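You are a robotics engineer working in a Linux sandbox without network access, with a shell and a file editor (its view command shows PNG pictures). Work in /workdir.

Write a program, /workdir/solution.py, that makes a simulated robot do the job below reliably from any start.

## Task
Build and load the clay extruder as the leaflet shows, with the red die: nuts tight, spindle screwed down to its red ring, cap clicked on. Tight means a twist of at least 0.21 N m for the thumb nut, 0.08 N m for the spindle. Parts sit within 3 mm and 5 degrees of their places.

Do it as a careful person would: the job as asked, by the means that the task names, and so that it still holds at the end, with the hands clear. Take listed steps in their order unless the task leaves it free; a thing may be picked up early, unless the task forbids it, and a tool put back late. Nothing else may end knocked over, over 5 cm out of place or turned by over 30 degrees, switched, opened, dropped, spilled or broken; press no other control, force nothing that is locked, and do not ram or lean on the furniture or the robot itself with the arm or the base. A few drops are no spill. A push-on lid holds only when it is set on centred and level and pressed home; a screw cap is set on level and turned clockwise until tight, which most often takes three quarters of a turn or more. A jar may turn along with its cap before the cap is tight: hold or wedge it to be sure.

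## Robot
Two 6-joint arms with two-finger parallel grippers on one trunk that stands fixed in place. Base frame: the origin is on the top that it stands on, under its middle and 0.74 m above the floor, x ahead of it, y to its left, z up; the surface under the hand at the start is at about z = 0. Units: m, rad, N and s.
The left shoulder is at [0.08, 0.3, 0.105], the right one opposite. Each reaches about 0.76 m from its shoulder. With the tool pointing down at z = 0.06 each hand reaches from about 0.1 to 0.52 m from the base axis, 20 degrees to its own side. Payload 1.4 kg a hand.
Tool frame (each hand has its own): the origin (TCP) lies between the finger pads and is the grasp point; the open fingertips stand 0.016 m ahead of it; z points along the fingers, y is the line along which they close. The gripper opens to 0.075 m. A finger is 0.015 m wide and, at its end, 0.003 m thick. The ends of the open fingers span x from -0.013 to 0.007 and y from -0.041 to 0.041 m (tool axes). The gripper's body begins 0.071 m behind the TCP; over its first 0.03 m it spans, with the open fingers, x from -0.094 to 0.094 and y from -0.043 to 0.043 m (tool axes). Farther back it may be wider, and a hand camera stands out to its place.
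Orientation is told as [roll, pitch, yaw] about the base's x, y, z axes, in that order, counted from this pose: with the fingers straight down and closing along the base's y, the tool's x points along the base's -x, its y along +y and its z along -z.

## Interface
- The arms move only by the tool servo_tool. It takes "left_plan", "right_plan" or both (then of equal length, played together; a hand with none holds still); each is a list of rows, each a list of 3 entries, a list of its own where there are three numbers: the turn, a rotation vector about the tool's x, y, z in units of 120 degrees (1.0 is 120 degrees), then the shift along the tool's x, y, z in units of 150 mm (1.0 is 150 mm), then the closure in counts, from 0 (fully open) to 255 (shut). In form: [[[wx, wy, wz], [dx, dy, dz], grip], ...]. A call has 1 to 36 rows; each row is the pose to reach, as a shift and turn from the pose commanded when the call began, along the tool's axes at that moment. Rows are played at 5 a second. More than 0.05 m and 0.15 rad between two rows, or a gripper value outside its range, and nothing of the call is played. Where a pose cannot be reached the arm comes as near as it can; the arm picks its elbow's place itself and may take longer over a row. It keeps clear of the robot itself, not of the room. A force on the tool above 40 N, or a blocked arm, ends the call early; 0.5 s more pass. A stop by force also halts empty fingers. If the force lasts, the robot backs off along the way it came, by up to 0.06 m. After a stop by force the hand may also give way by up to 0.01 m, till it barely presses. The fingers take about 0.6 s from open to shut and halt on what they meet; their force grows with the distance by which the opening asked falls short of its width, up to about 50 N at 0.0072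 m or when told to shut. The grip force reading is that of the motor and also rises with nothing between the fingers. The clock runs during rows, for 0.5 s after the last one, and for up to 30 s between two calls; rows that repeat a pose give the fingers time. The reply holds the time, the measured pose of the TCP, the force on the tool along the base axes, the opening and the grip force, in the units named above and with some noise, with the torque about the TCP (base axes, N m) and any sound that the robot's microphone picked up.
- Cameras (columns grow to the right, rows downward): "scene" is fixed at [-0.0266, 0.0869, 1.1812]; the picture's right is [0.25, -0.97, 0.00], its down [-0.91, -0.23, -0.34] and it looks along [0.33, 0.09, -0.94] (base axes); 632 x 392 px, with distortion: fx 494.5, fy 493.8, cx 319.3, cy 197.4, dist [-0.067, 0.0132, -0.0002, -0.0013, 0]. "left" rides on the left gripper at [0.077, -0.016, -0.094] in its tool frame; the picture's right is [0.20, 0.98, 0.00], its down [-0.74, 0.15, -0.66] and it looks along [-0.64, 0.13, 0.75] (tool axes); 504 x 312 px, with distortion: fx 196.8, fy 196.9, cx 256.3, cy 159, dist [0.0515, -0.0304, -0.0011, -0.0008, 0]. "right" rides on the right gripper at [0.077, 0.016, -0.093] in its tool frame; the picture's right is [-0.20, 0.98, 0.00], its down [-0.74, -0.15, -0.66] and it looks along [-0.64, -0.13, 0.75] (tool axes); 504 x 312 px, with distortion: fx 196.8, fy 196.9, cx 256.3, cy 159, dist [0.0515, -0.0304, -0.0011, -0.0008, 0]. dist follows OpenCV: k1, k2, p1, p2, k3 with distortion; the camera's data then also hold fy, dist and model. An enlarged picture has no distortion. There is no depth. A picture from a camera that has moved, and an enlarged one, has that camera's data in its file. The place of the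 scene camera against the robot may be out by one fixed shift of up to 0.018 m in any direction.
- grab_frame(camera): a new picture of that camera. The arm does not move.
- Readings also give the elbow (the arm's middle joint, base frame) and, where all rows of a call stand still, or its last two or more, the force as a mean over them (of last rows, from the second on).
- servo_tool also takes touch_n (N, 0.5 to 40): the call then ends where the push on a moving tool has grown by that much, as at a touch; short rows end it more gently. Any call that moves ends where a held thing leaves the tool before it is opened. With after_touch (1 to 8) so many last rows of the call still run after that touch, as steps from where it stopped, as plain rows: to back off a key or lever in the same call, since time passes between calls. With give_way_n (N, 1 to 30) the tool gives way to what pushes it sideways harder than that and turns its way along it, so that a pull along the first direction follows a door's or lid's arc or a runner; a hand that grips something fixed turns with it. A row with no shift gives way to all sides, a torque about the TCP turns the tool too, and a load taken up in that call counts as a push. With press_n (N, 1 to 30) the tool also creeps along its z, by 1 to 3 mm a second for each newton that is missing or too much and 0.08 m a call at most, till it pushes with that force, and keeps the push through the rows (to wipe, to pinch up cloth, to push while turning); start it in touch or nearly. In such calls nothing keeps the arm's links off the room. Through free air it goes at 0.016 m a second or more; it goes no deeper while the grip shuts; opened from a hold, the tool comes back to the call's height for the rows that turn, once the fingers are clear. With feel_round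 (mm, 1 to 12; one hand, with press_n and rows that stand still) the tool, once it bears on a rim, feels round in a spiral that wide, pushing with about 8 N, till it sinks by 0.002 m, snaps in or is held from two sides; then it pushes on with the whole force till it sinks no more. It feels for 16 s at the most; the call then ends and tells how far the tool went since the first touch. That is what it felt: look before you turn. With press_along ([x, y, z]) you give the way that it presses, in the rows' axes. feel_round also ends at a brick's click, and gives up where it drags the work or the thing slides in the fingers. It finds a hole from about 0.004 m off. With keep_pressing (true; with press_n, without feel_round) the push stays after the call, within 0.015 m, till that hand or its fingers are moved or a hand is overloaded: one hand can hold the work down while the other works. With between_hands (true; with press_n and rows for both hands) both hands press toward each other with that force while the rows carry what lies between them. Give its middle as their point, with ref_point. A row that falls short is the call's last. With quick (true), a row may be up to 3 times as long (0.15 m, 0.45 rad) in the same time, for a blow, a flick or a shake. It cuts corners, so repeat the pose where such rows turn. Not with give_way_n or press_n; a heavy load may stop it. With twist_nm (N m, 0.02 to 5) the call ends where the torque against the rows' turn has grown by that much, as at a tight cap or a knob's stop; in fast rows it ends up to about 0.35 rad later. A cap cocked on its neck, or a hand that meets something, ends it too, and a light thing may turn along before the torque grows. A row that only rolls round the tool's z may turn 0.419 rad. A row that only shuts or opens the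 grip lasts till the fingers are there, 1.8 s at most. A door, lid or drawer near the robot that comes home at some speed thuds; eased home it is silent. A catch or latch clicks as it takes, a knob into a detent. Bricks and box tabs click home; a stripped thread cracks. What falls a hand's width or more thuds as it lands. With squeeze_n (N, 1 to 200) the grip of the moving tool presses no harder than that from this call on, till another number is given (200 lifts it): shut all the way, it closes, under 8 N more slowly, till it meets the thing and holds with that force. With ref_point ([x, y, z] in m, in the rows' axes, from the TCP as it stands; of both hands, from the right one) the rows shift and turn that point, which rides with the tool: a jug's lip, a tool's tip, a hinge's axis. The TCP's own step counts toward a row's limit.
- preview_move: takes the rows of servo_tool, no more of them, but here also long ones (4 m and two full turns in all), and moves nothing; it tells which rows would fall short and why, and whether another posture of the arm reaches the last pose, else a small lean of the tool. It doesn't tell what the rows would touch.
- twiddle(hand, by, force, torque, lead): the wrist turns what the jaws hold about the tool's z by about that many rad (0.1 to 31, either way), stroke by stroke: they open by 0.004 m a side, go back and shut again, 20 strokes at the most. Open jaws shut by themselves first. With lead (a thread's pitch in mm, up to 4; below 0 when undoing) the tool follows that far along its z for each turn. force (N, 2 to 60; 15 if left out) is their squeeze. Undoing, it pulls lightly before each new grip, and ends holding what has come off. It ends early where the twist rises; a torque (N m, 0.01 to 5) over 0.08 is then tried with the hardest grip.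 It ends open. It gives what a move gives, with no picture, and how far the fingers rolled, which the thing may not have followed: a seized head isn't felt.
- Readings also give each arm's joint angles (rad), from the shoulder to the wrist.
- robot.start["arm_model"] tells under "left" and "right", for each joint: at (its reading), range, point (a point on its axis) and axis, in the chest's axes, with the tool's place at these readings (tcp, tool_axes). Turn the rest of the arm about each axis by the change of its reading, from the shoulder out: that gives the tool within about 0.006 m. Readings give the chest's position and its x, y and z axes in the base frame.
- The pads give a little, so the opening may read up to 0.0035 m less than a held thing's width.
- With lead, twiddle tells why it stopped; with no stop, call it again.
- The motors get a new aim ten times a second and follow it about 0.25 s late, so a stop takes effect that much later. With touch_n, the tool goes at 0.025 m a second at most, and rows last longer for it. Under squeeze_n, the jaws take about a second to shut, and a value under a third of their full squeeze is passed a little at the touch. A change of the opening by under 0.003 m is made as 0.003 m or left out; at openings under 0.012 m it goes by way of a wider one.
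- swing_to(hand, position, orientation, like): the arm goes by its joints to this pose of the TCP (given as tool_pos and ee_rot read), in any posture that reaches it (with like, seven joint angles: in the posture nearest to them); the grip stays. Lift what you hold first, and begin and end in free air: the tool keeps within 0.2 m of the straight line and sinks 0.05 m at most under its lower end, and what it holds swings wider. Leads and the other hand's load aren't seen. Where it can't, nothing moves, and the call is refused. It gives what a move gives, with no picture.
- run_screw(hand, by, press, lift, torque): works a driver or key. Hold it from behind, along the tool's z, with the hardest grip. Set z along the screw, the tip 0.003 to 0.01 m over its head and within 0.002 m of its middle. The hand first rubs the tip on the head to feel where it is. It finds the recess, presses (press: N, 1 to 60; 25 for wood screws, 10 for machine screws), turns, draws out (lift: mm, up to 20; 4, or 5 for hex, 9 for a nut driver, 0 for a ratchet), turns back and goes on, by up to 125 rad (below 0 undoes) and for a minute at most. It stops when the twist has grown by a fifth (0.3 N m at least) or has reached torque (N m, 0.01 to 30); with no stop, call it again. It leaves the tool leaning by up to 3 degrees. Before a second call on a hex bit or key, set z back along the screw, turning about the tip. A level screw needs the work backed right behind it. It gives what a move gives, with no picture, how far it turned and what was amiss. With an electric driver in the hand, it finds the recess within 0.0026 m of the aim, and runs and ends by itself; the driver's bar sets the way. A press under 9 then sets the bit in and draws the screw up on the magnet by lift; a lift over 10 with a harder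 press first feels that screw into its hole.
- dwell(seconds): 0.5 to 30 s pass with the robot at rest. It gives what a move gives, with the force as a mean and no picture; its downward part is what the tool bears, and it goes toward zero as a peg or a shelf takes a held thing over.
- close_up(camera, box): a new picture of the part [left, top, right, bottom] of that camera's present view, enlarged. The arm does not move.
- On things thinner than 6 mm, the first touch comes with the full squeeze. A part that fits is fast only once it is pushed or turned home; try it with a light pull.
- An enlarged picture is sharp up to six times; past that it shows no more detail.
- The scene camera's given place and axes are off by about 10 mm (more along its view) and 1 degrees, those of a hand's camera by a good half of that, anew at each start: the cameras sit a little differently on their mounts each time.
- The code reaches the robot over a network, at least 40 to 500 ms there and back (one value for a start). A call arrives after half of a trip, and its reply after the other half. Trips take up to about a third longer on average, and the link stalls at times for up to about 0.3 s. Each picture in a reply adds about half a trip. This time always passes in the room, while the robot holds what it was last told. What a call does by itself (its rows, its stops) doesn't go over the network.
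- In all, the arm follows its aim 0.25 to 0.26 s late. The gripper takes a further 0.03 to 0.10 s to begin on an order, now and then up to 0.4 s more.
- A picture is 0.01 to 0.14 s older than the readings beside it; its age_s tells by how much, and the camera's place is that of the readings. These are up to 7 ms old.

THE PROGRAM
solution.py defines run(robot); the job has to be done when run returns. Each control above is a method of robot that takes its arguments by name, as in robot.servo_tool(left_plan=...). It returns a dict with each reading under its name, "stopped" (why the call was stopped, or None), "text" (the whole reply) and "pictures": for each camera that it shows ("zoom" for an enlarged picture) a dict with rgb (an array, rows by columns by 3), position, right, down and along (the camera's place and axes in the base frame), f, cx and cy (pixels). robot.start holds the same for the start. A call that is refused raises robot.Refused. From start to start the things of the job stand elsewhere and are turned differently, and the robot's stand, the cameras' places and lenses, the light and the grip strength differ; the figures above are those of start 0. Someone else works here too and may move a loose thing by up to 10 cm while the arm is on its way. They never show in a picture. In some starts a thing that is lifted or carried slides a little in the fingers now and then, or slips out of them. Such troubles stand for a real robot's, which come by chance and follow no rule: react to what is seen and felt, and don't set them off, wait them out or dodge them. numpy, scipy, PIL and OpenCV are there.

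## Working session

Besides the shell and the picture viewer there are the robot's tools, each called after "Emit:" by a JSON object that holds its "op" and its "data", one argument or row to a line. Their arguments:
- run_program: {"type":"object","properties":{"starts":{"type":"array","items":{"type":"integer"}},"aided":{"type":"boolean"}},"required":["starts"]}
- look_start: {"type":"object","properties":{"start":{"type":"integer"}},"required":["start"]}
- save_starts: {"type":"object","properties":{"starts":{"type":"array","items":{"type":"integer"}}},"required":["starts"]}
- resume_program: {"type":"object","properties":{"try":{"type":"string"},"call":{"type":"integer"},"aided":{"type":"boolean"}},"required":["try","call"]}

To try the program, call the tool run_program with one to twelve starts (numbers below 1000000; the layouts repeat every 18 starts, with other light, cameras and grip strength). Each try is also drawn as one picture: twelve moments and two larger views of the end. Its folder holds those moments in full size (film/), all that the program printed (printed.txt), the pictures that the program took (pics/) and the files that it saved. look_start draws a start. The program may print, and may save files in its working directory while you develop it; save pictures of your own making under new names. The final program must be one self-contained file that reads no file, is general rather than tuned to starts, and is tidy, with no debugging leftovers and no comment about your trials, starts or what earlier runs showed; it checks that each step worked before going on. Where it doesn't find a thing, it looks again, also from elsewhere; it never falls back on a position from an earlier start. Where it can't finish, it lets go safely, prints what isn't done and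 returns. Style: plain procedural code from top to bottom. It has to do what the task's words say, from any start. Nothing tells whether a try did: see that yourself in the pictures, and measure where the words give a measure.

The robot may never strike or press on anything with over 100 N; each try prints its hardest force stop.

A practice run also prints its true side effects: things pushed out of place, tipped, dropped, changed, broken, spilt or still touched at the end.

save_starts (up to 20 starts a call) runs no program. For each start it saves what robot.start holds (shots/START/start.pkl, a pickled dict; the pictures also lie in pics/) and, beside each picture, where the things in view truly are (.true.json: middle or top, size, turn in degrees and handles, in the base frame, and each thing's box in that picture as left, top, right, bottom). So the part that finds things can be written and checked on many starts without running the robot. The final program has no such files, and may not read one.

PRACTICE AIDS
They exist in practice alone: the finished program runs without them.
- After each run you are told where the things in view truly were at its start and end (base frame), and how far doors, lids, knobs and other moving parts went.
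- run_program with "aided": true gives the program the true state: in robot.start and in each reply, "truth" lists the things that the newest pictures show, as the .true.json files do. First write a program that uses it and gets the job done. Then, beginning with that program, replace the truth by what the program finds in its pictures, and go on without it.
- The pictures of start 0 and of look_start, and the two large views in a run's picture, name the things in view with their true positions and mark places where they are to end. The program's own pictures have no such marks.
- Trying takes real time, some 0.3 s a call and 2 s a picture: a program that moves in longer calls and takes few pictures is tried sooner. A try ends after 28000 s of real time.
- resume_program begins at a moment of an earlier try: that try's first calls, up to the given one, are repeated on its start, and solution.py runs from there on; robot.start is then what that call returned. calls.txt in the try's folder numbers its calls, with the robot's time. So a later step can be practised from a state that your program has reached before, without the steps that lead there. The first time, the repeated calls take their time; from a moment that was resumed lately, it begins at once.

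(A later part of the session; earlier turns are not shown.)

```bash
cd /workdir; cat src/A_handle.py src/B_screw.py
```

```text
# ---------------------------------------------------------------- taking a part from the table

def loose(arm, kind=None):
    return [thing for thing in arm['things'] if not thing.get('seated') and thing['kind'] not in ('stand', 'leaflet')
            and kind in (None, thing['kind'])]


def seated(arm, kind):
    return [thing for thing in arm['things'] if thing.get('seated') and thing['kind'] == kind]


def list_seated(arm, kind, seat):
    arm['things'].append(dict(kind=kind, pose=seat, seated=True))
    return arm['things'][-1]


def forget(arm, thing):
    arm['things'] = [other for other in arm['things'] if other is not thing]


def point_camera(arm, point, backs):
    """Points the open hand, and so its camera, at a point from one of these distances. Returns whether it could."""
    tools = np.array([shift(*point) @ spin(2, yaw) @ spin(1, -lean) @ DOWNWARD @ shift(z=-back) for yaw in ALL_ROUND
                      for lean in np.radians(np.arange(-24, 55, 6)) for back in backs])
    joints = joints_for(arm, tools)
    room = clearance(arm, joints, tool_balls(arm, .075), bodies(arm['things']), floor=.07)
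    cost = np.nan_to_num(abs(joints[:, 4:]).sum(1)) + 5 * norm(tools[:, :3, 3] - point, axis=1)
    best = np.argmax(np.minimum(room, .035) + np.minimum(leeway(arm, joints), .1) * .2 - .005 * cost)
    if room[best] > .01:
        travel(arm, joints[best])
        set_gap(arm, .075)
    return room[best] > .01


def overlook(arm, point):
    """Looks at a place on the table from well above everything, and checks what lies round it."""
    if point_camera(arm, np.r_[point[:2], .03], (.12, .16, .2)):
        for thing in loose(arm):
            if norm((middle_of(thing) - point)[:2]) < .16:
                check(arm, thing, .012)
        scan(arm, arm['hand'])


def check(arm, thing, doubt, give=0.):
    """Measures a loose thing anew, and forgets it if it is plainly not there. Returns whether it was seen."""
    pose, quality = measure(arm, arm['hand'], thing['kind'], thing['pose'], doubt, thing)
    if quality > SEEN:
        thing['pose'] = on_table(arm, arm['hand'], thing['kind'], pose, give)
    elif quality <= SEEN:
        forget(arm, thing)
    return quality > SEEN


def search(arm, kind):
    """A loose part of this kind: from the list, else by the scene camera, else by the hand camera."""
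    if not loose(arm, kind):
        scan(arm, arm['hand'])
    for swing in (1.9, 0):
        if not loose(arm, kind):
            travel(arm, parked(arm, swing))
            scan(arm, 'scene')
    for reach, angles in ((.4, (0, .6, -.6, 1.2, -1.2)), (.2, (-1, 0, 1)), (.58, (.9, .45, 0, -.45, -.9))):
        for angle in angles:
            if not loose(arm, kind):
                overlook(arm, arm['foot'][:3, 3] * [1, 1, 0] + reach * np.array([np.cos(angle), np.sin(angle), 0]))
    if not loose(arm, kind):
        raise Setback(f'the {kind} is not to be found')
    return loose(arm, kind)[0]


def is_holding(arm, kind):
    return -.006 < reading(arm, 'finger_gap') - GRIPS[kind][0] / 1000 < .003


def measure_held(arm):
    """Measures how the part sits between the fingers."""
    held, tool = arm['held'], tool_now(arm)
    if not is_holding(arm, held['kind']):
        raise Setback(f'the {held["kind"]} is no longer between the fingers')
    shape, guess = SHAPES[held['kind']], tool @ held['pose']
    view = look(arm, arm['hand'], apply(guess, corners(shape)), .008)
    axes = np.kron(np.eye(2), tool[:3, :3])
    spread = axes @ np.diag(np.square([.003, .001, .003, .015, .012 if held['kind'] in LYING else .08, .015])) @ axes.T
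    others, pivot = in_view(arm, arm['hand']), apply(guess, [0, 0, GRIPS[held['kind']][1] / 1000])
    found = fit(view, shape, guess, spread, others, search=.006, pivot=pivot)
    found = fit(view, shape, found['pose'], spread, others, pivot=pivot)
    if found['score'] > .45:
        held['pose'] = inverse(tool) @ found['pose']
    return found


def grasp(arm, thing, lean, yaw):
    """Goes over a thing, looks again and takes it. Returns False if it is not where it was."""
    kind, grip = thing['kind'], grip_pose(thing['kind'], yaw, lean)
    expected = thing['pose']
    travel(arm, joints_for(arm, expected @ grip @ shift(z=-hover_back(kind))))
    set_gap(arm, open_gap(kind))
    if not check(arm, thing, .008, .004) or norm((thing['pose'] - expected)[:3, 3]) > .008:
        return False
    if kind not in TABLE_YAWS:
        thing['pose'] = shift(*thing['pose'][:3, 3]) @ spin(2, heading(expected))
    elif abs(wrapped(heading(thing['pose']) - heading(expected))) > .2:
        return False
    goal = thing['pose'] @ grip
    glide(arm, goal @ shift(z=-hover_back(kind) + .02))
    settle(arm, goal @ shift(z=-hover_back(kind) + .02), .002)
    glide(arm, goal)
    settle(arm, goal, .001)
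    set_gap(arm, 0, squeeze_n=GRIPS[kind][3])
    if not is_holding(arm, kind):
        let_go(arm, open_gap(kind), hover_back(kind))
        return False
    forget(arm, thing)
    skew = wrapped(yaw, np.pi) if kind in TABLE_YAWS else 0
    arm['held'] = dict(kind=kind, pose=inverse(tool_now(arm)) @ goal @ inverse(grip_pose(kind, skew, lean)))
    glide(arm, shift(z=.025) @ tool_now(arm))
    measure_held(arm)
    return True


def let_go(arm, gap, back):
    """Opens the fingers and draws them back along the tool's axis."""
    arm['held'] = None
    set_gap(arm, gap)
    glide(arm, tool_now(arm) @ shift(z=-back))


def lay_down(arm, goal):
    """Lays the held part on the table, with the tool at this pose."""
    kind = arm['held']['kind']
    goal = shift(z=-apply(goal @ arm['held']['pose'], corners(SHAPES[kind]))[:, 2].min()) @ goal
    travel(arm, joints_for(arm, shift(z=.025) @ goal))
    glide(arm, shift(z=.004) @ goal)
    glide(arm, shift(z=-.001) @ goal)
    pose = tool_now(arm) @ arm['held']['pose']
    if kind in LYING:
        pose = shift(*apply(pose, [0, 0, .0505])[:2]) @ spin(2, np.arctan2(pose[1, 2], pose[0, 2])) @ LYING[kind]
    let_go(arm, open_gap(kind), hover_back(kind))
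    arm['things'].insert(0, dict(kind=kind, pose=pose))
    check(arm, arm['things'][0], .008)


def put_aside(arm):
    """Lays the held part on a free spot of the table."""
    kind, spots = arm['held']['kind'], free_spots(arm, arm['held']['kind'])
    tools = np.vstack([spots @ spin(2, yaw) @ inverse(arm['held']['pose']) for yaw in BOTH_WAYS])
    lay_down(arm, tools[pick_ease(arm, kind, tools, bodies(arm['things'])).argmax()])


def take(arm, kind, seat):
    """Takes a part of this kind so that it can go to the seat. Returns the yaw that it is to have there."""
    for _ in range(8):
        overlook(arm, middle_of(search(arm, kind)))
        if not loose(arm, kind):
            continue
        thing = loose(arm, kind)[0]
        choice = choose_grip(arm, thing, seat)
        if choice:
            if grasp(arm, thing, *choice[:2]):
                return choice[2]
        else:
            lean, yaw, spot = choose_detour(arm, thing, seat)
            if grasp(arm, thing, lean, yaw):
                lay_down(arm, spot @ grip_pose(kind, yaw, lean))
    raise Setback(f'the {kind} could not be taken')


# ---------------------------------------------------------------- setting a part in its place

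# Where a part is tried round its measured place: along the camera's line of sight, where the measure is weakest, and across it.
NUDGES = sorted(((along, across) for along in np.arange(-3, 4) * .0015 for across in np.arange(-2, 3) * .0012),
                key=lambda nudge: np.hypot(nudge[0] / 2.2, nudge[1]))[:19]


def seen_shift(arm, guide, point):
    """By how much the hand camera sees a seated thing away from its listed place, at this point."""
    shape = SHAPES[guide['kind']]
    view = look(arm, arm['hand'], [point], .085 if guide['kind'] in ('stand', 'crosshead') else .045) or look(arm, arm['hand'])
    others = in_view(arm, arm['hand'], guide)
    if arm['held']:
        others.append((SHAPES[arm['held']['kind']], tool_now(arm) @ arm['held']['pose']))
    found = fit(view, shape, guide['pose'], [.002, .002, .001, .003, .003, .005], others, search=.004, pivot=point)
    return (found['change'][:3] if found['score'] > .5 else np.zeros(3)), found


def bring(arm, seat, guide):
    """Carries the held part over its seat and measures both. Returns the tool's pose for the part to be seated."""
    kind = arm['held']['kind']
    travel(arm, joints_for(arm, leaned(arm, shift(z=FREE[kind][1]) @ seat @ inverse(arm['held']['pose']))))
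    measure_held(arm)
    plumb(arm, seat @ inverse(arm['held']['pose']), FREE[kind][1], FREE[kind][0] + .004)
    measure_held(arm)
    return shift(*seen_shift(arm, guide, seat[:3, 3])[0]) @ seat @ inverse(arm['held']['pose'])


def lower(arm, goal, free):
    """Lowers the held part from where it is free to the goal; where it catches, it is lifted and tried beside."""
    sight = (goal @ arm['held']['pose'] - goal @ mount_of(arm))[:3, 3]
    for nudge in NUDGES:
        x, y = spin(2, np.arctan2(sight[1], sight[0]))[:2, :2] @ nudge
        above = shift(x, y, free) @ goal
        glide(arm, above)
        settle(arm, above)
        for height in np.linspace(free, -.002, int(free / .009) + 2)[1:]:
            glide(arm, shift(x, y, height) @ goal, .004)
            if tool_now(arm)[2, 3] > goal[2, 3] + max(height + .0035, .002):
                glide(arm, shift(x, y, height - .002) @ goal)
                if tool_now(arm)[2, 3] > goal[2, 3] + max(height + .0035, .002):
                    break
        else:
            return
    raise Setback(f'the {arm["held"]["kind"]} does not go in')


def leave(arm):
    """Lets go of the held part where it is and lifts the fingers clear of it."""
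    kind, arm['held'] = arm['held']['kind'], None
    clear = height_of(kind) - GRIPS[kind][2] / 1000 + .008
    set_gap(arm, reading(arm, 'finger_gap') + .006)
    rise(arm, clear)
    if FREE[kind][1] > clear + .03:
        set_gap(arm, .03)
        rise(arm, FREE[kind][1] - clear)


def inspect(arm, thing, seat):
    """Measures a listed part that should be at this seat. Returns its pose and the share of its outline that fits."""
    kind, shape, others = thing['kind'], SHAPES[thing['kind']], in_view(arm, arm['hand'], thing)
    view = look(arm, arm['hand'], apply(seat, corners(shape)), .02) or look(arm, arm['hand'])
    spread = [.001, .001, .006, .05, .05, .03 if kind in SYMMETRY else .001]
    fits = [fit(view, shape, shift(z=z) @ seat, spread, others) for z in (0, .006, .012, -.006)]
    return max(fits, key=lambda found: found['score'])
# ---------------------------------------------------------------- screwing

# pitch (m), how far the part goes down its thread (m), the twist that ends a stroke (N m), squeeze (N)
THREADS = dict(nut=(.00125, .007, .35, 60), spindle=(.00175, .011, .3, 50))


def stroke_yaws(arm, axis, grip):
    """The widest clear run of yaws through which the hand can turn the held part on this axis, clockwise."""
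    yaws = np.radians(np.arange(120, -121, -4))
    tools = axis @ spin(2, yaws) @ grip
    gap = GRIPS[arm['held']['kind']][0] / 1000 + .012
    clear = ease(arm, np.stack([shift(z=z) @ tools for z in (.01, -.012)], 1), gap, bodies(arm['things'])) > 0
    run = max(np.split(np.arange(len(yaws)), np.flatnonzero(~clear)), key=len)
    if len(run) < 12:
        raise Setback('there is no room to turn the hand')
    return yaws[run[clear[run]]]


def start_thread(arm, kind, seat, guide):
    """Takes a part, sets it on its thread above this seat and lists it there."""
    depth = THREADS[kind][1]
    axis = shift(*seat[:3, 3] + [0, 0, depth + .001])
    take(arm, kind, axis)
    yaws = stroke_yaws(arm, axis, inverse(arm['held']['pose']))
    goal = bring(arm, axis @ spin(2, yaws[0]), guide)
    lower(arm, goal, FREE[kind][0])
    axis[2, 3] = (goal @ arm['held']['pose'])[2, 3] - .001
    arm['thread'] = list_seated(arm, kind, axis)
    arm['thread'].update(end=axis[2, 3] - depth, yaws=yaws, grip=inverse(arm['held']['pose']))


def stroke(arm, thread):
    """Turns the held part down its thread. Returns the angle turned and why the stroke ended early, if it did."""
    (pitch, _, twist, _), yaws = THREADS[thread['kind']], thread['yaws']
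    tools = np.array([shift(z=pitch * (yaw - yaws[0]) / 2 / np.pi) @ thread['pose'] @ spin(2, yaw) for yaw in yaws]) @ thread['grip']
    stopped = follow(arm, aims_for(arm, tools), push=1, twist_nm=twist)
    turned = yaws[0] - heading(tool_now(arm) @ inverse(thread['grip']))
    thread['pose'][2, 3] = max(thread['pose'][2, 3] - pitch * turned / 2 / np.pi, thread['end'])
    return turned, stopped


def regrip(arm, thread):
    """Opens the fingers, brings the hand to where its strokes begin, from round or above the thread, and grips again."""
    kind, axis, grip, first = thread['kind'], thread['pose'], thread['grip'], thread['yaws'][0]
    start, gap = axis @ spin(2, first) @ grip, GRIPS[kind][0] / 1000 + .012
    if arm['held']:
        arm['held'] = None
        set_gap(arm, gap)
        follow(arm, aims_for(arm, axis @ spin(2, np.linspace(heading(tool_now(arm) @ inverse(grip)), first, 16)) @ grip))
    else:
        set_gap(arm, gap)
        travel(arm, joints_for(arm, leaned(arm, shift(z=hover_back(kind)) @ start)))
        plumb(arm, start, hover_back(kind), 0)
    settle(arm, start, .0015)
    set_gap(arm, 0, squeeze_n=THREADS[kind][3])
    arm['held'] = dict(kind=kind, pose=inverse(grip))
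    if not is_holding(arm, kind):
        forget(arm, thread)
        arm['thread'] = None
        raise Setback(f'the {kind} is not on its thread')


def screw_down(arm, thread):
    """Turns a part down its thread until strokes in a row end early, by their twist or by slipping; it takes more of them high up."""
    pitch, depth = THREADS[thread['kind']][:2]
    stops = 0
    for number in range(int(1.6 * depth / pitch * 2 * np.pi / np.ptp(thread['yaws'])) + 6):
        if number or not arm['held']:
            regrip(arm, thread)
        _, stopped = stroke(arm, thread)
        stops = stops + 1 + ('torque' in stopped) if stopped else 0
        if stops >= (5 if thread['pose'][2, 3] < thread['end'] + .003 else 10):
            return
    raise Setback(f'the {thread["kind"]} does not get tight')
```

```bash
cd /workdir; cat src/C_job.py; cat dev/harness.py dev/log.py dev/t1.py; cat tools/show.sh
```

```text
# ---------------------------------------------------------------- the job

def get_ready(robot):
    """Swings both arms out of the scene camera's way, finds the things and returns the arm nearest to the stand."""
    arms = [new_arm(robot, hand) for hand in ('left', 'right')]
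    survey = dict(arms[0])
    for arm in arms:
        rise(arm, .18)
    for swing in (1.9, 1.2, 0):
        for arm in arms:
            follow(arm, divide(motors(arm), parked(arm, swing)))
        scan(survey, 'scene')
        if not set(missing(survey)) - {'bag', 'block', 'green die', 'yellow die'}:
            break
    stands = [thing for thing in survey['things'] if thing['kind'] == 'stand']
    if not stands:
        raise Setback('the stand is not to be seen')
    stands[0]['pose'] = shift(*stands[0]['pose'][:3, 3]) @ spin(2, wrapped(heading(stands[0]['pose']), np.pi))
    arms.sort(key=lambda arm: norm(arm['foot'][:2, 3] - stands[0]['pose'][:2, 3]))
    follow(arms[1], divide(motors(arms[1]), parked(arms[1])))
    arms[0].update(things=survey['things'], bare=survey['bare'], stand=stands[0])
    return arms[0]


def confirm(arm, thing, seat, tolerance=.005):
    """Checks by sight that a listed part is at its seat, if need be from a second place."""
    kind = thing['kind']
    for again in (False, True):
        if again:
            point_camera(arm, apply(seat, [0, 0, height_of(kind)]), (.06, .09, .13))
        found = inspect(arm, thing, seat)
        above = found['pose'][2, 3] - seat[2, 3]
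        if found['score'] > .55 and -.006 < above < tolerance and found['pose'][2, 2] > np.cos(.09):
            thing['pose'] = seat
            return
    if thing is not arm['thread']:
        forget(arm, thing)
    elif found['score'] > .55:
        thing['pose'][2, 3] = thing['end'] + above
    raise Setback(f'the {kind} is not seen at its seat')


def insert(arm, kind, height, guide):
    """Takes a part and lowers it along the stand's middle to this height. Returns its seat and the tool's pose there."""
    seat = stand_of(arm) @ shift(z=height)
    seat = seat @ spin(2, take(arm, kind, seat))
    goal = bring(arm, seat, guide)
    lower(arm, goal, FREE[kind][0])
    return seat, goal


def seat_die(arm):
    seat, _ = insert(arm, 'die', .052, arm['stand'])
    leave(arm)
    confirm(arm, list_seated(arm, 'die', seat), seat)


def seat_barrel(arm):
    seat, _ = insert(arm, 'barrel', .062, arm['stand'])
    leave(arm)
    confirm(arm, list_seated(arm, 'barrel', seat), seat)


def bore_lightness(arm):
    """How light the barrel's mouth looks against its rim."""
    rings = [apply(stand_of(arm), [(r * np.cos(a), r * np.sin(a), .147) for a in ALL_ROUND]) for r in (.019, .026)]
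    view = look(arm, arm['hand'], rings[1], .01) or look(arm, arm['hand'])
    bore, rim = np.median(sample(view['smooth'], pixels(view, np.array(rings))).mean(-1), 1)
    return bore / rim


def load_slug(arm):
    insert(arm, 'slug', .131, arm['stand'])
    leave(arm)
    if bore_lightness(arm) > .8:
        raise Setback('the slug has not gone down the barrel')
    list_seated(arm, 'slug', stand_of(arm) @ shift(z=.068 + .03 * len(seated(arm, 'slug'))))


def seat_piston(arm):
    seat, _ = insert(arm, 'piston', .128, arm['stand'])
    leave(arm)
    if bore_lightness(arm) < .8:
        raise Setback('the piston is not level with the mouth of the barrel')
    list_seated(arm, 'piston', seat)


def seat_crosshead(arm):
    """The wrist cannot hold it level that high, so it is started on the studs with a lean and slides down when let go."""
    stand = stand_of(arm)
    yaw = take(arm, 'crosshead', stand @ shift(z=.19) @ spin(1, -.22) @ spin(2, np.pi / 2))
    held = arm['held']['pose']
    tool = leaned(arm, stand @ shift(z=.199) @ spin(2, np.pi / 2 + yaw) @ inverse(held), held[:3, 3])
    lower(arm, bring(arm, shift(z=-FREE['crosshead'][0]) @ tool @ held, arm['stand']), FREE['crosshead'][0])
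    leave(arm)
    seat = stand @ shift(z=.167) @ spin(2, np.pi / 2)
    confirm(arm, list_seated(arm, 'crosshead', seat), seat, .008)


def screw_in(arm, kind, seat):
    """Screws a part of this kind down to the seat; one that is already on its thread is gripped again there."""
    if not arm['thread']:
        start_thread(arm, kind, seat, seated(arm, 'crosshead')[0])
    screw_down(arm, arm['thread'])


def fasten_nut(arm):
    first = all(nut is arm['thread'] for nut in seated(arm, 'nut'))
    seat = stand_of(arm) @ shift(0, POST if first else -POST, .181)
    screw_in(arm, 'nut', seat)
    leave(arm)
    confirm(arm, arm['thread'], seat, .003)
    arm['thread'] = None


def ring_height(arm):
    """How far above the crosshead the spindle's red ring ends."""
    crosshead = seated(arm, 'crosshead')[0]
    top = apply(crosshead['pose'], [0, 0, .014])
    top = top + seen_shift(arm, crosshead, top)[0]
    view = look(arm, arm['hand'], [top], .025) or look(arm, arm['hand'])
    facing, heights = (view['pose'][:3, 3] - top) * [1, 1, 0], np.arange(-.004, .022, .00025)
    tints = sample(view['tint'], pixels(view, top + .006 * facing / norm(facing) + heights[:, None] * [0, 0, 1])[None])[0]
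    return heights[tints[:, 0] > TINTS['red'][0] / 2].max(initial=-np.inf)


def fasten_spindle(arm):
    seat = stand_of(arm) @ shift(z=.1655)
    screw_in(arm, 'spindle', seat)
    ring = ring_height(arm)
    if not -.002 < ring < .005:
        arm['thread']['pose'][2, 3] = arm['thread']['end'] + max(ring - .0025, 0)
        raise Setback('the red ring of the spindle is not at the crosshead')
    leave(arm)
    arm['thread'] = None


def seat_handle(arm):
    seat, _ = insert(arm, 'handle', .2385, seated(arm, 'crosshead')[0])
    leave(arm)
    confirm(arm, list_seated(arm, 'handle', seat), seat)


def square_handle(arm):
    """Turns the handle in line with the crosshead: the open fingertips push its wings until both touch."""
    handle, square = seated(arm, 'handle')[0], stand_of(arm) @ shift(z=.2385) @ spin(2, np.pi / 2)
    fingertips = spin(1, -.63) @ DOWNWARD @ shift(.006, 0, -.016)
    back, near, touch = [stand_of(arm) @ shift(x, 0, .2435) @ fingertips for x in (-.06, -.02, -.0045)]
    travel(arm, joints_for(arm, back))
    set_gap(arm, .055)
    settle(arm, back, .0015)
    glide(arm, near, .004)
    glide(arm, touch, .002)
    settle(arm, touch, tries=2)
    glide(arm, near)
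    glide(arm, shift(z=.02) @ back)
    found, handle['pose'] = inspect(arm, handle, square), square
    if found['score'] < .5 or abs(wrapped(heading(found['pose']) - heading(square), np.pi)) > .07:
        raise Setback('the handle is not in line with the crosshead')


def click_cap(arm):
    seat, goal = insert(arm, 'cap', .258, seated(arm, 'crosshead')[0])
    arm['heard'] = ''
    for push in (8, 13, 18, 24, 30, 34):
        follow(arm, aims_for(arm, [goal]), push=push)
        if 'snap' in arm['heard'] or 'click' in arm['heard']:
            break
    else:
        follow(arm, aims_for(arm, [goal]), push=-5)
        if tool_now(arm)[2, 3] > goal[2, 3] + .005:
            raise Setback('the cap does not click on')
    glide(arm, goal)
    leave(arm)
    confirm(arm, list_seated(arm, 'cap', seat), shift(z=-.001) @ seat)


def recover(arm):
    """Frees the hand after a setback, and looks where a part that it has lost may have fallen."""
    held = arm['held']
    if held and arm['thread']:
        leave(arm)
    elif held and is_holding(arm, held['kind']):
        if norm((tool_now(arm) - stand_of(arm))[:2, 3]) < .08:
            rise(arm, FREE[held['kind']][1])
        put_aside(arm)
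    elif held:
        arm['held'] = None
        call(arm, 'dwell', seconds=2)
        overlook(arm, tool_now(arm)[:3, 3])


def attempt(arm, step, tries=5):
    arm['barred'] = []
    for number in range(tries):
        try:
            if number:
                recover(arm)
            return step(arm)
        except Setback as setback:
            print(f'Setback: {setback}.')
    raise Setback('a step has failed again and again')


STEPS = (('the calibration', calibrate), ('the red die', seat_die), ('the barrel', seat_barrel),
         ('the first slug', load_slug), ('the second slug', load_slug), ('the piston', seat_piston),
         ('the crosshead', seat_crosshead), ('the first nut', fasten_nut), ('the second nut', fasten_nut),
         ('the spindle', fasten_spindle), ('the handle', seat_handle), ('the turn of the handle', square_handle),
         ('the cap', click_cap))


def stand_back(arm):
    recover(arm)
    travel(arm, parked(arm, 1.2))


def run(robot):
    arm, undone = None, [name for name, _ in STEPS]
    try:
        arm = get_ready(robot)
        for name, step in STEPS:
            attempt(arm, step)
            undone.remove(name)
    except Setback as setback:
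        print(f'Stopping: {setback}.')
    try:
        if arm:
            attempt(arm, stand_back, 2)
    except Setback:
        set_gap(arm, .075)
    print('Not done: ' + ', '.join(undone) + '.' if undone else 'The extruder is built and loaded.')
import pickle,time,os,traceback
np.set_printoptions(precision=1,suppress=True,linewidth=200)
def save(arm,name):
    call(arm,'dwell',seconds=.5)
    pickle.dump({k:v for k,v in arm.items() if k!='robot'},open(f'state_{name}.pkl','wb'));print('== saved',name,'t',arm['reply']['time'])
def load(robot,path):
    arm=pickle.load(open('/workdir/runs/'+path,'rb'));arm.update(robot=robot,reply=robot.start);arm.setdefault('stiction',STICTION);return arm
def mm(T): return (T[:3,3]*1e3).round(1)
def off(T,G): return np.r_[(T-G)[:3,3]*1e3,np.degrees(rotvec(T@inverse(G)))].round(1)
ARMS=[]
_new_arm=new_arm
def new_arm(*a):
    ARMS.append(_new_arm(*a));return ARMS[-1]
_load=load
def load(*a):
    ARMS.append(_load(*a));return ARMS[-1]
def guarded(f):
    def run(robot):
        try: f(robot)
        except Exception:
            print(''.join(traceback.format_exc().splitlines(True)[-9:]))
            for arm in ARMS:
                if 'stand' in arm: pickle.dump({k:v for k,v in arm.items() if k!='robot'},open('state_crash.pkl','wb'))
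    return run
import builtins
def print(*a,**k):
    with open('log.txt','a') as f: builtins.print(*a,**k,file=f)
def _wrap(name,after):
    old=globals()[name]
    def new(*a,**k):
        t=a[0]['reply']['time'];r=old(*a,**k);after(r,t,*a,**k);return r
    globals()[name]=new
def _truth(arm,kind,cam=None):
    names=dict(die='strap die',barrel='extruder barrel',slug='clay slug',handle='wing handle',nut='thumb nut',cap='lock cap')
    return [(t['centre'],t['yaw'],t['tilt']) for t in LAST.get('truth',[]) if t['name']==names.get(kind,kind)]
LAST={};FITS=[]
_look=look
def look(arm,camera,*a,**k):
    r=arm['robot'];old=r.close_up
    class P:
        def close_up(s,**k):
            z=old(**k);LAST.clear();LAST.update(z);return z
    v=_look(dict(arm,robot=P()),camera,*a,**k);LAST['view']=v;return v
def _pic(f,tag):
    v=LAST['view'];im=np.ascontiguousarray(v['smooth'].astype(np.uint8))
    if 'points' in f:
        for p,g in zip(pixels(v,apply(f['pose'],f['points'])),f['good']): cv2.circle(im,tuple(int(round(x)) for x in p),1,(0,255,0) if g else (255,0,255),-1)
    cv2.imwrite('fit_%03d_%s.png'%(len(FITS),tag),im[:,:,::-1]);FITS.append(1)
def _mh(f,t,arm):
    h=arm['held'];P=h['pose'];c=apply(P,[0,0,GRIPS[h['kind']][1]/1000])*1e3
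    print('  held %.0f'%t,h['kind'],'gap %.1f'%(reading(arm,'finger_gap')*1e3),'fit %.2f/%d'%(f['score'],f['count']),c,'lean %.1f side %.1f'%(np.degrees(np.arctan2(-P[0,2],-P[2,2])),np.degrees(P[1,2])),_truth(arm,h['kind'])[:1] or '');_pic(f,h['kind'])
_wrap('measure_held',_mh)
def _ss(r,t,arm,guide,point): print('  guide',guide['kind'],r[0]*1e3,'%.2f/%d'%(r[1]['score'],r[1]['count']));_pic(r[1],'guide')
_wrap('seen_shift',_ss)
_wrap('grasp',lambda r,t,arm,th,lean,yaw:print('  grasp %.0f'%t,th['kind'],r,'lean %.0f'%np.degrees(lean),mm(th['pose']),'gap %.1f'%(reading(arm,'finger_gap')*1e3)))
_wrap('lay_down',lambda r,t,arm,g:print('  laid',mm(g)))
_wrap('check',lambda r,t,arm,th,*d:r or print('  not seen',th['kind'],'kept' if any(x is th for x in arm['things']) else 'FORGOTTEN'))
_lower=lower
def lower(arm,goal,free):
    global glide
    old=glide;out=[]
    def glide(a,g,*p,**k):
        out.append('%s'%off(tool_now(a),goal)[:3]);r=old(a,g,*p,**k);out.append('>%.0f'%((g-goal)[2,3]*1e3)+(' '+r if r else ''));return r
    try: return _lower(arm,goal,free)
    finally: glide=old;print('  lower',' '.join(out[2:40]),off(tool_now(arm),goal),reading(arm,'wrist_force'))
def _in(f,t,arm,thing,seat): kind=thing['kind'];print('  inspect',kind,off(f['pose'],seat),'%.2f/%d'%(f['score'],f['count']),_truth(arm,kind));_pic(f,'in_'+kind)
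_wrap('inspect',_in)
_wrap('bore_lightness',lambda r,t,arm:print('  bore %.2f'%r))
_wrap('stroke',lambda r,t,arm,thread:print('%.0f%s'%(np.degrees(r[0]),'' if not r[1] else '!' if 'torque' in r[1] else '~' if 'left the' in r[1] else r[1]),end=' '))
_wrap('ring_height',lambda r,t,arm:print('  ring %.1f'%(r*1e3),_truth(arm,'spindle')))
_call=call
def call(arm,control,**k):
    r=_call(arm,control,**k)
    if r.get('heard'): print('  HEARD',r['heard'],r['time'])
    if r.get('stopped') and 'twist_nm' not in k: print('  STOP',r['stopped'][:70],r['time'])
    return r
_follow=follow
def follow(arm,path,*a,**k):
    q0=motors(arm);t=arm['reply']['time'];r=_follow(arm,path,*a,**k)
    with open('moves.pkl','ab') as f: pickle.dump(dict(q0=q0,path=np.array(path),q1=motors(arm),aim=arm['aim'],held=arm['held'] and arm['held']['kind'],hand=arm['hand'],t=t,t1=arm['reply']['time'],k=k,r=r),f)
    return r
_attempt=attempt
def attempt(arm,step,*a):
    def logged(arm):
        try: return step(arm)
        except Setback:
            print('  at',' < '.join(f.name for f in traceback.extract_tb(sys.exc_info()[2])[:0:-1] if f.name!='new'),'t',arm['reply']['time']);raise
    print('#',step.__name__,arm['reply']['time']);_attempt(arm,logged,*a)
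    N.append(1);pickle.dump({k:v for k,v in arm.items() if k!='robot'},open('state_%02d.pkl'%len(N),'wb'))
N=[]
import sys
run=guarded(run)
#!/bin/bash
# usage: show.sh N  -> condensed logs of the last batch
cd /workdir; n=$(ls -d runs/* | tail -1 | cut -c6-8)
for d in runs/${1:-$n}_*; do echo "=== $d $(tail -1 $d/calls.txt)"; grep -v "^  held\|^  guide\|^  lower\|kept$\|^  bore\|~~~\|^  inspect.* 0\.[789]./\|^  inspect.* 1\.00/\|grasp.*True" $d/log.txt | sed -E 's/(([0-9]+) )(\2 ){3,}/\2.. /g' | cut -c1-${2:-200} | awk '/^#/{printf "%s ",$0;n=1;next}{if(n)print "";n=0;print}'; done
```

```bash
cd /workdir; grep -n "bodies(arm\['things'\]" src/*.py | cut -c1-170; cat tools/sub.py tools/build.py; grep -h "  lower" runs/045_*/log.txt | tail -40 | cut -c1-220
```

```text
src/7_route.py:145:        path = route(arm, goal, balls, bodies(arm['things']), margin * share)
src/8_calibrate.py:36:    options = options[clearance(arm, options, tool_balls(arm, .075), bodies(arm['things']), floor=.06) > margin]
src/9_grasp.py:56:    score = pick_ease(arm, thing['kind'], thing['pose'] @ grip_pose(thing['kind'], yaws, lean), bodies(arm['things'], thing))
src/9_grasp.py:62:    kind, obstacles = thing['kind'], bodies(arm['things'], thing)
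src/9_grasp.py:85:    room = np.min([distance_to(solids, pose, spots + [0, 0, .003]) for solids, pose in bodies(arm['things'], but)], 0)
src/9_grasp.py:93:    kind, obstacles = thing['kind'], bodies(arm['things'], thing)
src/A_handle.py:26:    room = clearance(arm, joints, tool_balls(arm, .075), bodies(arm['things']), floor=.07)
src/A_handle.py:147:    lay_down(arm, tools[pick_ease(arm, kind, tools, bodies(arm['things'])).argmax()])
src/B_screw.py:12:    clear = ease(arm, np.stack([shift(z=z) @ tools for z in (.01, -.012)], 1), gap, bodies(arm['things'])) > 0
def sub(f,a,b):
    f='/workdir/'+f;s=open(f).read();assert s.count(a)==1,(f,a,s.count(a));open(f,'w').write(s.replace(a,b))
"""python3 tools/build.py [devfile ...] -> solution.py (and lib.py without the dev part)"""
import sys,glob
parts=[open(f).read().strip('\n') for f in sorted(glob.glob('/workdir/src/[0-9A-Z]_*.py'))]
text='\n\n\n'.join(parts)+'\n'
open('/workdir/lib.py','w').write(text)
if sys.argv[1:]!=['lib']: open('/workdir/solution.py','w').write(text+''.join('\n\n'+open(f).read() for f in sys.argv[1:]))
  lower [ 0.6  0.4 18.6] >12 [ 1.3  0.2 10.7] >5 [-0.1  0.6  2.7] >-2 [-0.  -0.3 -1.  -0.1 -0.2  0. ] [0.9 0.1 1.8]
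  lower [ 0.5  0.1 19.9] >14 [ 0.9 -0.1 11.1] >6 [0.7 0.1 3.4] >-2 [ 0.2 -0.  -0.6  0.   0.2  0. ] [1.8 0.2 1.6]
  lower [-0.4  0.2  9.4] >4 [0.4 0.  4.2] >-2 [ 1.1  0.6 -3.8 -0.1  0.3  0.1] [ 0.8 -1.4 -1.6]
  lower [-0.3  0.3 10.2] >5 [-0.4  0.1  7. ] >-2 [ 1.3  0.3 -1.8  0.1 -0.2 -0. ] [-0.4  0.4 -0.2]
  lower [ 0.9  0.1 11.1] >5 [0.7 0.5 2.8] >-2 [ 0.7  0.7 -1.1  0.4 -0.  -0.4] [-0.1 -0.4  0.6]
  lower [0.6 0.1 7.6] >-2 [ 0.1  1.5 -0.1  0.  -0.4  0.5] [ 0.  -1.9 -0.7]
  lower [0.3 0.2 6.9] >-2 [0.  0.4 0.2 0.  0.1 0.3] [-1.6  0.4  1.4]
  lower [0.1 0.5 8.3] >4 [ 0.1 -0.1  4.9] >-2 [ 0.9  0.3 -1.6 -0.2  0.2  0. ] [ 1.3 -0.1 -2.1]
  lower [-0.4 -0.3 19.8] >12 [ 0.8 -0.6 11.2] >5 [ 1.5 -0.6  3.8] >-2 [-0.  -0.  -0.2  0.2 -0.  -0.1] [-1.5  0.2  0. ]
  lower [-0.2  0.2 17.8] >12 [-0.5  0.1 11.6] >5 [0.1 0.1 4.4] >-2 [-0.   0.  -2.4 -0.1  0.2  0.2] [ 0.6  0.3 -1.4]
  lower [-0.2  0.1 21.1] >14 [ 0.8  0.5 13.5] >6 [0.5 0.8 4.9] >-2 [ 0.7  0.4 -0.4  0.1 -0.   0.1] [1.6 0.6 1.8]
  lower [-0.6  0.1  9.3] >4 [-0.5  0.6  3.8] >-2 [-0.7  0.4  3.1] >-4 [ 1.5  0.9 -3.5  0.3 -0.5  0.4] [-1.4 -0.5 -2. ]
  lower [ 0.3 -0.3 10.3] >5 [ 0.2 -0.2  7. ] >-2 [-0.3  0.   6.8] >-4 [-0.1  0.1  6.8] >11 [-0.5 -1.7 11.9] >5 [-1.1 -1.9  7. ] >-2 [-1.5 -1.9  6.8] >-4 [-1.6 -1.6  6.6] >11 [1.1 1.5 9.9] >5 [0.3 1.1 7. ] >-2 [0.2 1.1 6.
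  lower [-0.2 -0.4 10.7] >5 [-0.5 -0.3  6.1] >-2 [-0.8 -0.4  5.8] >-4 [-1.   0.3  5.7] >11 [-1.  -0.3 11.4] >5 [-1.8 -0.5  6. ] >-2 [-2.2 -0.7  5.7] >-4 [-2.  -0.5  5.7] >11 [ 0.1  0.3 11.6] >5 [-0.7  0.8  5.8] >-2 [-1.1
  lower [ 0.1 -0.2  7.2] >-2 [ 0.7  2.  -1.8  0.6  0.2 -0.1] [ 0.8 -1.5 -1.2]
  lower [-0.8 -0.5 31.2] >24 [ 0.3 -0.1 21.7] >15 [-0.3 -0.4 16.7] >7 [1.1 0.4 4.4] >-2 [ 0.7  0.2 -1.2  0.2  0.1  0.1] [0.6 0.7 0.4]
  lower [0.3 0.3 7.9] >-2 [-0.2  0.2  0.2  0.2 -0.1  0. ] [ 1.6 -0.6  3.8]
  lower [-0.4  0.5  8.5] >4 [-0.7  0.6  2.3] >-2 [ 0.2  0.5 -1.9  0.1  0.1 -0. ] [ 1.5  0.3 -0.5]
  lower [-0.4  0.2 19.3] >12 [-1.   0.4  8.2] >5 [-1.4 -0.2  1.2] >-2 [-1.1  0.4 -2.5 -0.1  0.6  0.1] [ 1.2 -0.8  1.5]
  lower [ 0.3  0.2 20. ] >12 [-1.1 -0.   9.3] >5 [0.  0.  1.8] >-2 [-0.6 -0.  -1.4 -0.1 -0.1  0.1] [-1.  -0.5 -0.7]
  lower [ 0.1  0.7 21. ] >14 [ 0.3  0.5 11.1] >6 [-0.   0.3  2.8] >-2 [-0.6  0.1  0.2  0.2 -0.2 -0. ] [0.9 0.3 2.5]
  lower [0.  0.3 8.7] >4 [-0.1  0.7  1.8] >-2 [-0.  -0.3 -3.2  0.1  0.6 -0.1] [ 2.5 -0.3  1.8]
  lower [ 0.2 -0.  11.2] >5 [1.1 0.8 2.4] >-2 [ 0.8  1.2 -1.3  0.3  0.2  0.1] [ 2.1 -0.9  2.5]
  lower [ 0.1 -0.6 10.7] >5 [-0.5  0.1  6. ] >-2 [-0.8 -0.5  5.6] >-4 [-0.4 -0.3  5.7] >11 [-1.5 -1.3 11.3] >5 [-2.  -0.7  6.1] >-2 [-2.5 -0.5  5.9] >-4 [-2.5 -1.3  5.9] >11 [ 1.1  1.2 10.8] >5 [-0.1  0.7  6.2] >-2 [-0.3
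  lower [-0.4  0.1  7.5] >-2 [-2.2  1.2  4.4] >-4 [-0.1  2.5  4. ] >8 [-0.7 -1.3  7.9] >-2 [-2.1 -0.4  4.5] >-4 [-1.   0.5  4.2] >8 [1.  1.5 7.2] >-2 [-0.3  2.5  4.2] >-4 [1.2 3.2 3.9] >8 [ 1.6 -0.7  8.2] >-2 [-0.6  0.  
  lower [0.4 0.2 8.5] >-2 [ 1.2  2.3 -1.7  0.3 -0.4  0.7] [1.9 0.5 0.3]
  lower  [-1.2  0.2 36.1  0.2 -3.8 -0.1] [-0.3  0.7 -1.2]
  lower  [-2.2 -1.5 35.  -0.1 -4.2  0.5] [0.6 0.5 0. ]
  lower [ 0.1 -0.1  4.3] >-2 [-0.5 -0.   0.   0.1  0.1 -0. ] [-0.1  0.7  1. ]
  lower [ 0.5 -0.4  8.3] >4 [ 1.5 -1.2  3.2] >-2 [ 1.5 -0.2 -1.8 -0.   0.3 -0.2] [ 1.7  0.2 -0.6]
  lower [ 0.3 -0.4 18. ] >12 [ 0.6 -0.3  8.9] >5 [ 0.2 -0.2  2. ] >-2 [ 0.1 -0.2 -1.8  0.  -0.1 -0.1] [ 0.9 -0.8  0.5]
  lower [-0.1 -0.8 17.7] >12 [ 1.  -0.8 10.1] >5 [ 0.6 -0.5  2.2] >-2 [-0.1 -0.8 -1.2  0.   0.1 -0.1] [0.7 0.  0.7]
  lower [-0.   0.3 21.3] >14 [ 0.7  0.3 11.9] >6 [0.7 0.4 4.9] >-2 [-0.6  0.3  0.5  0.   0.   0.1] [1.4 0.3 1.2]
  lower [ 0.7 -0.8  8.3] >4 [ 0.3 -0.8  1.6] >-2 [ 0.4 -0.6 -2.9 -0.2  0.6 -0.2] [-0.3  0.1 -1.4]
  lower [-0.4  0.1  6.8] >-2 [-0.4 -0.4 -0.2 -0.1  0.  -0.1] [ 0.3 -0.3  1.4]
  lower [ 0.5 -0.1  9.6] >4 [ 1.5 -0.9  5. ] >-2 [ 1.1 -0.1 -1.4  0.1  0.2  0. ] [ 1.2 -1.  -0.9]
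  lower [ 0.6 -0.2 17.7] >12 [ 0.4 -0.1 10. ] >5 [ 0.8 -0.1  3. ] >-2 [ 0.2  0.1 -0.6  0.  -0.2 -0. ] [-0.2 -0.3  1.3]
  lower [-0.6 -0.2 18.7] >12 [ 0.3 -0.2 11.2] >5 [ 0.6 -0.4  3.1] >-2 [ 0.3 -0.3 -1.5  0.1  0.4 -0. ] [3.5 0.5 2.9]
  lower [ 0.   0.9 20.9] >14 [ 0.5  0.4 11.4] >6 [0.2 0.8 2.7] >-2 [-0.3  0.7 -0.5 -0.1 -0.4  0.1] [-0.9  0.   0.7]
  lower [ 0.3 -0.4  8.9] >4 [ 1.2 -0.6  1.1] >-2 [ 1.3 -0.2 -3.8  0.2  0.5  0. ] [ 0.8 -0.4 -0.8]
```

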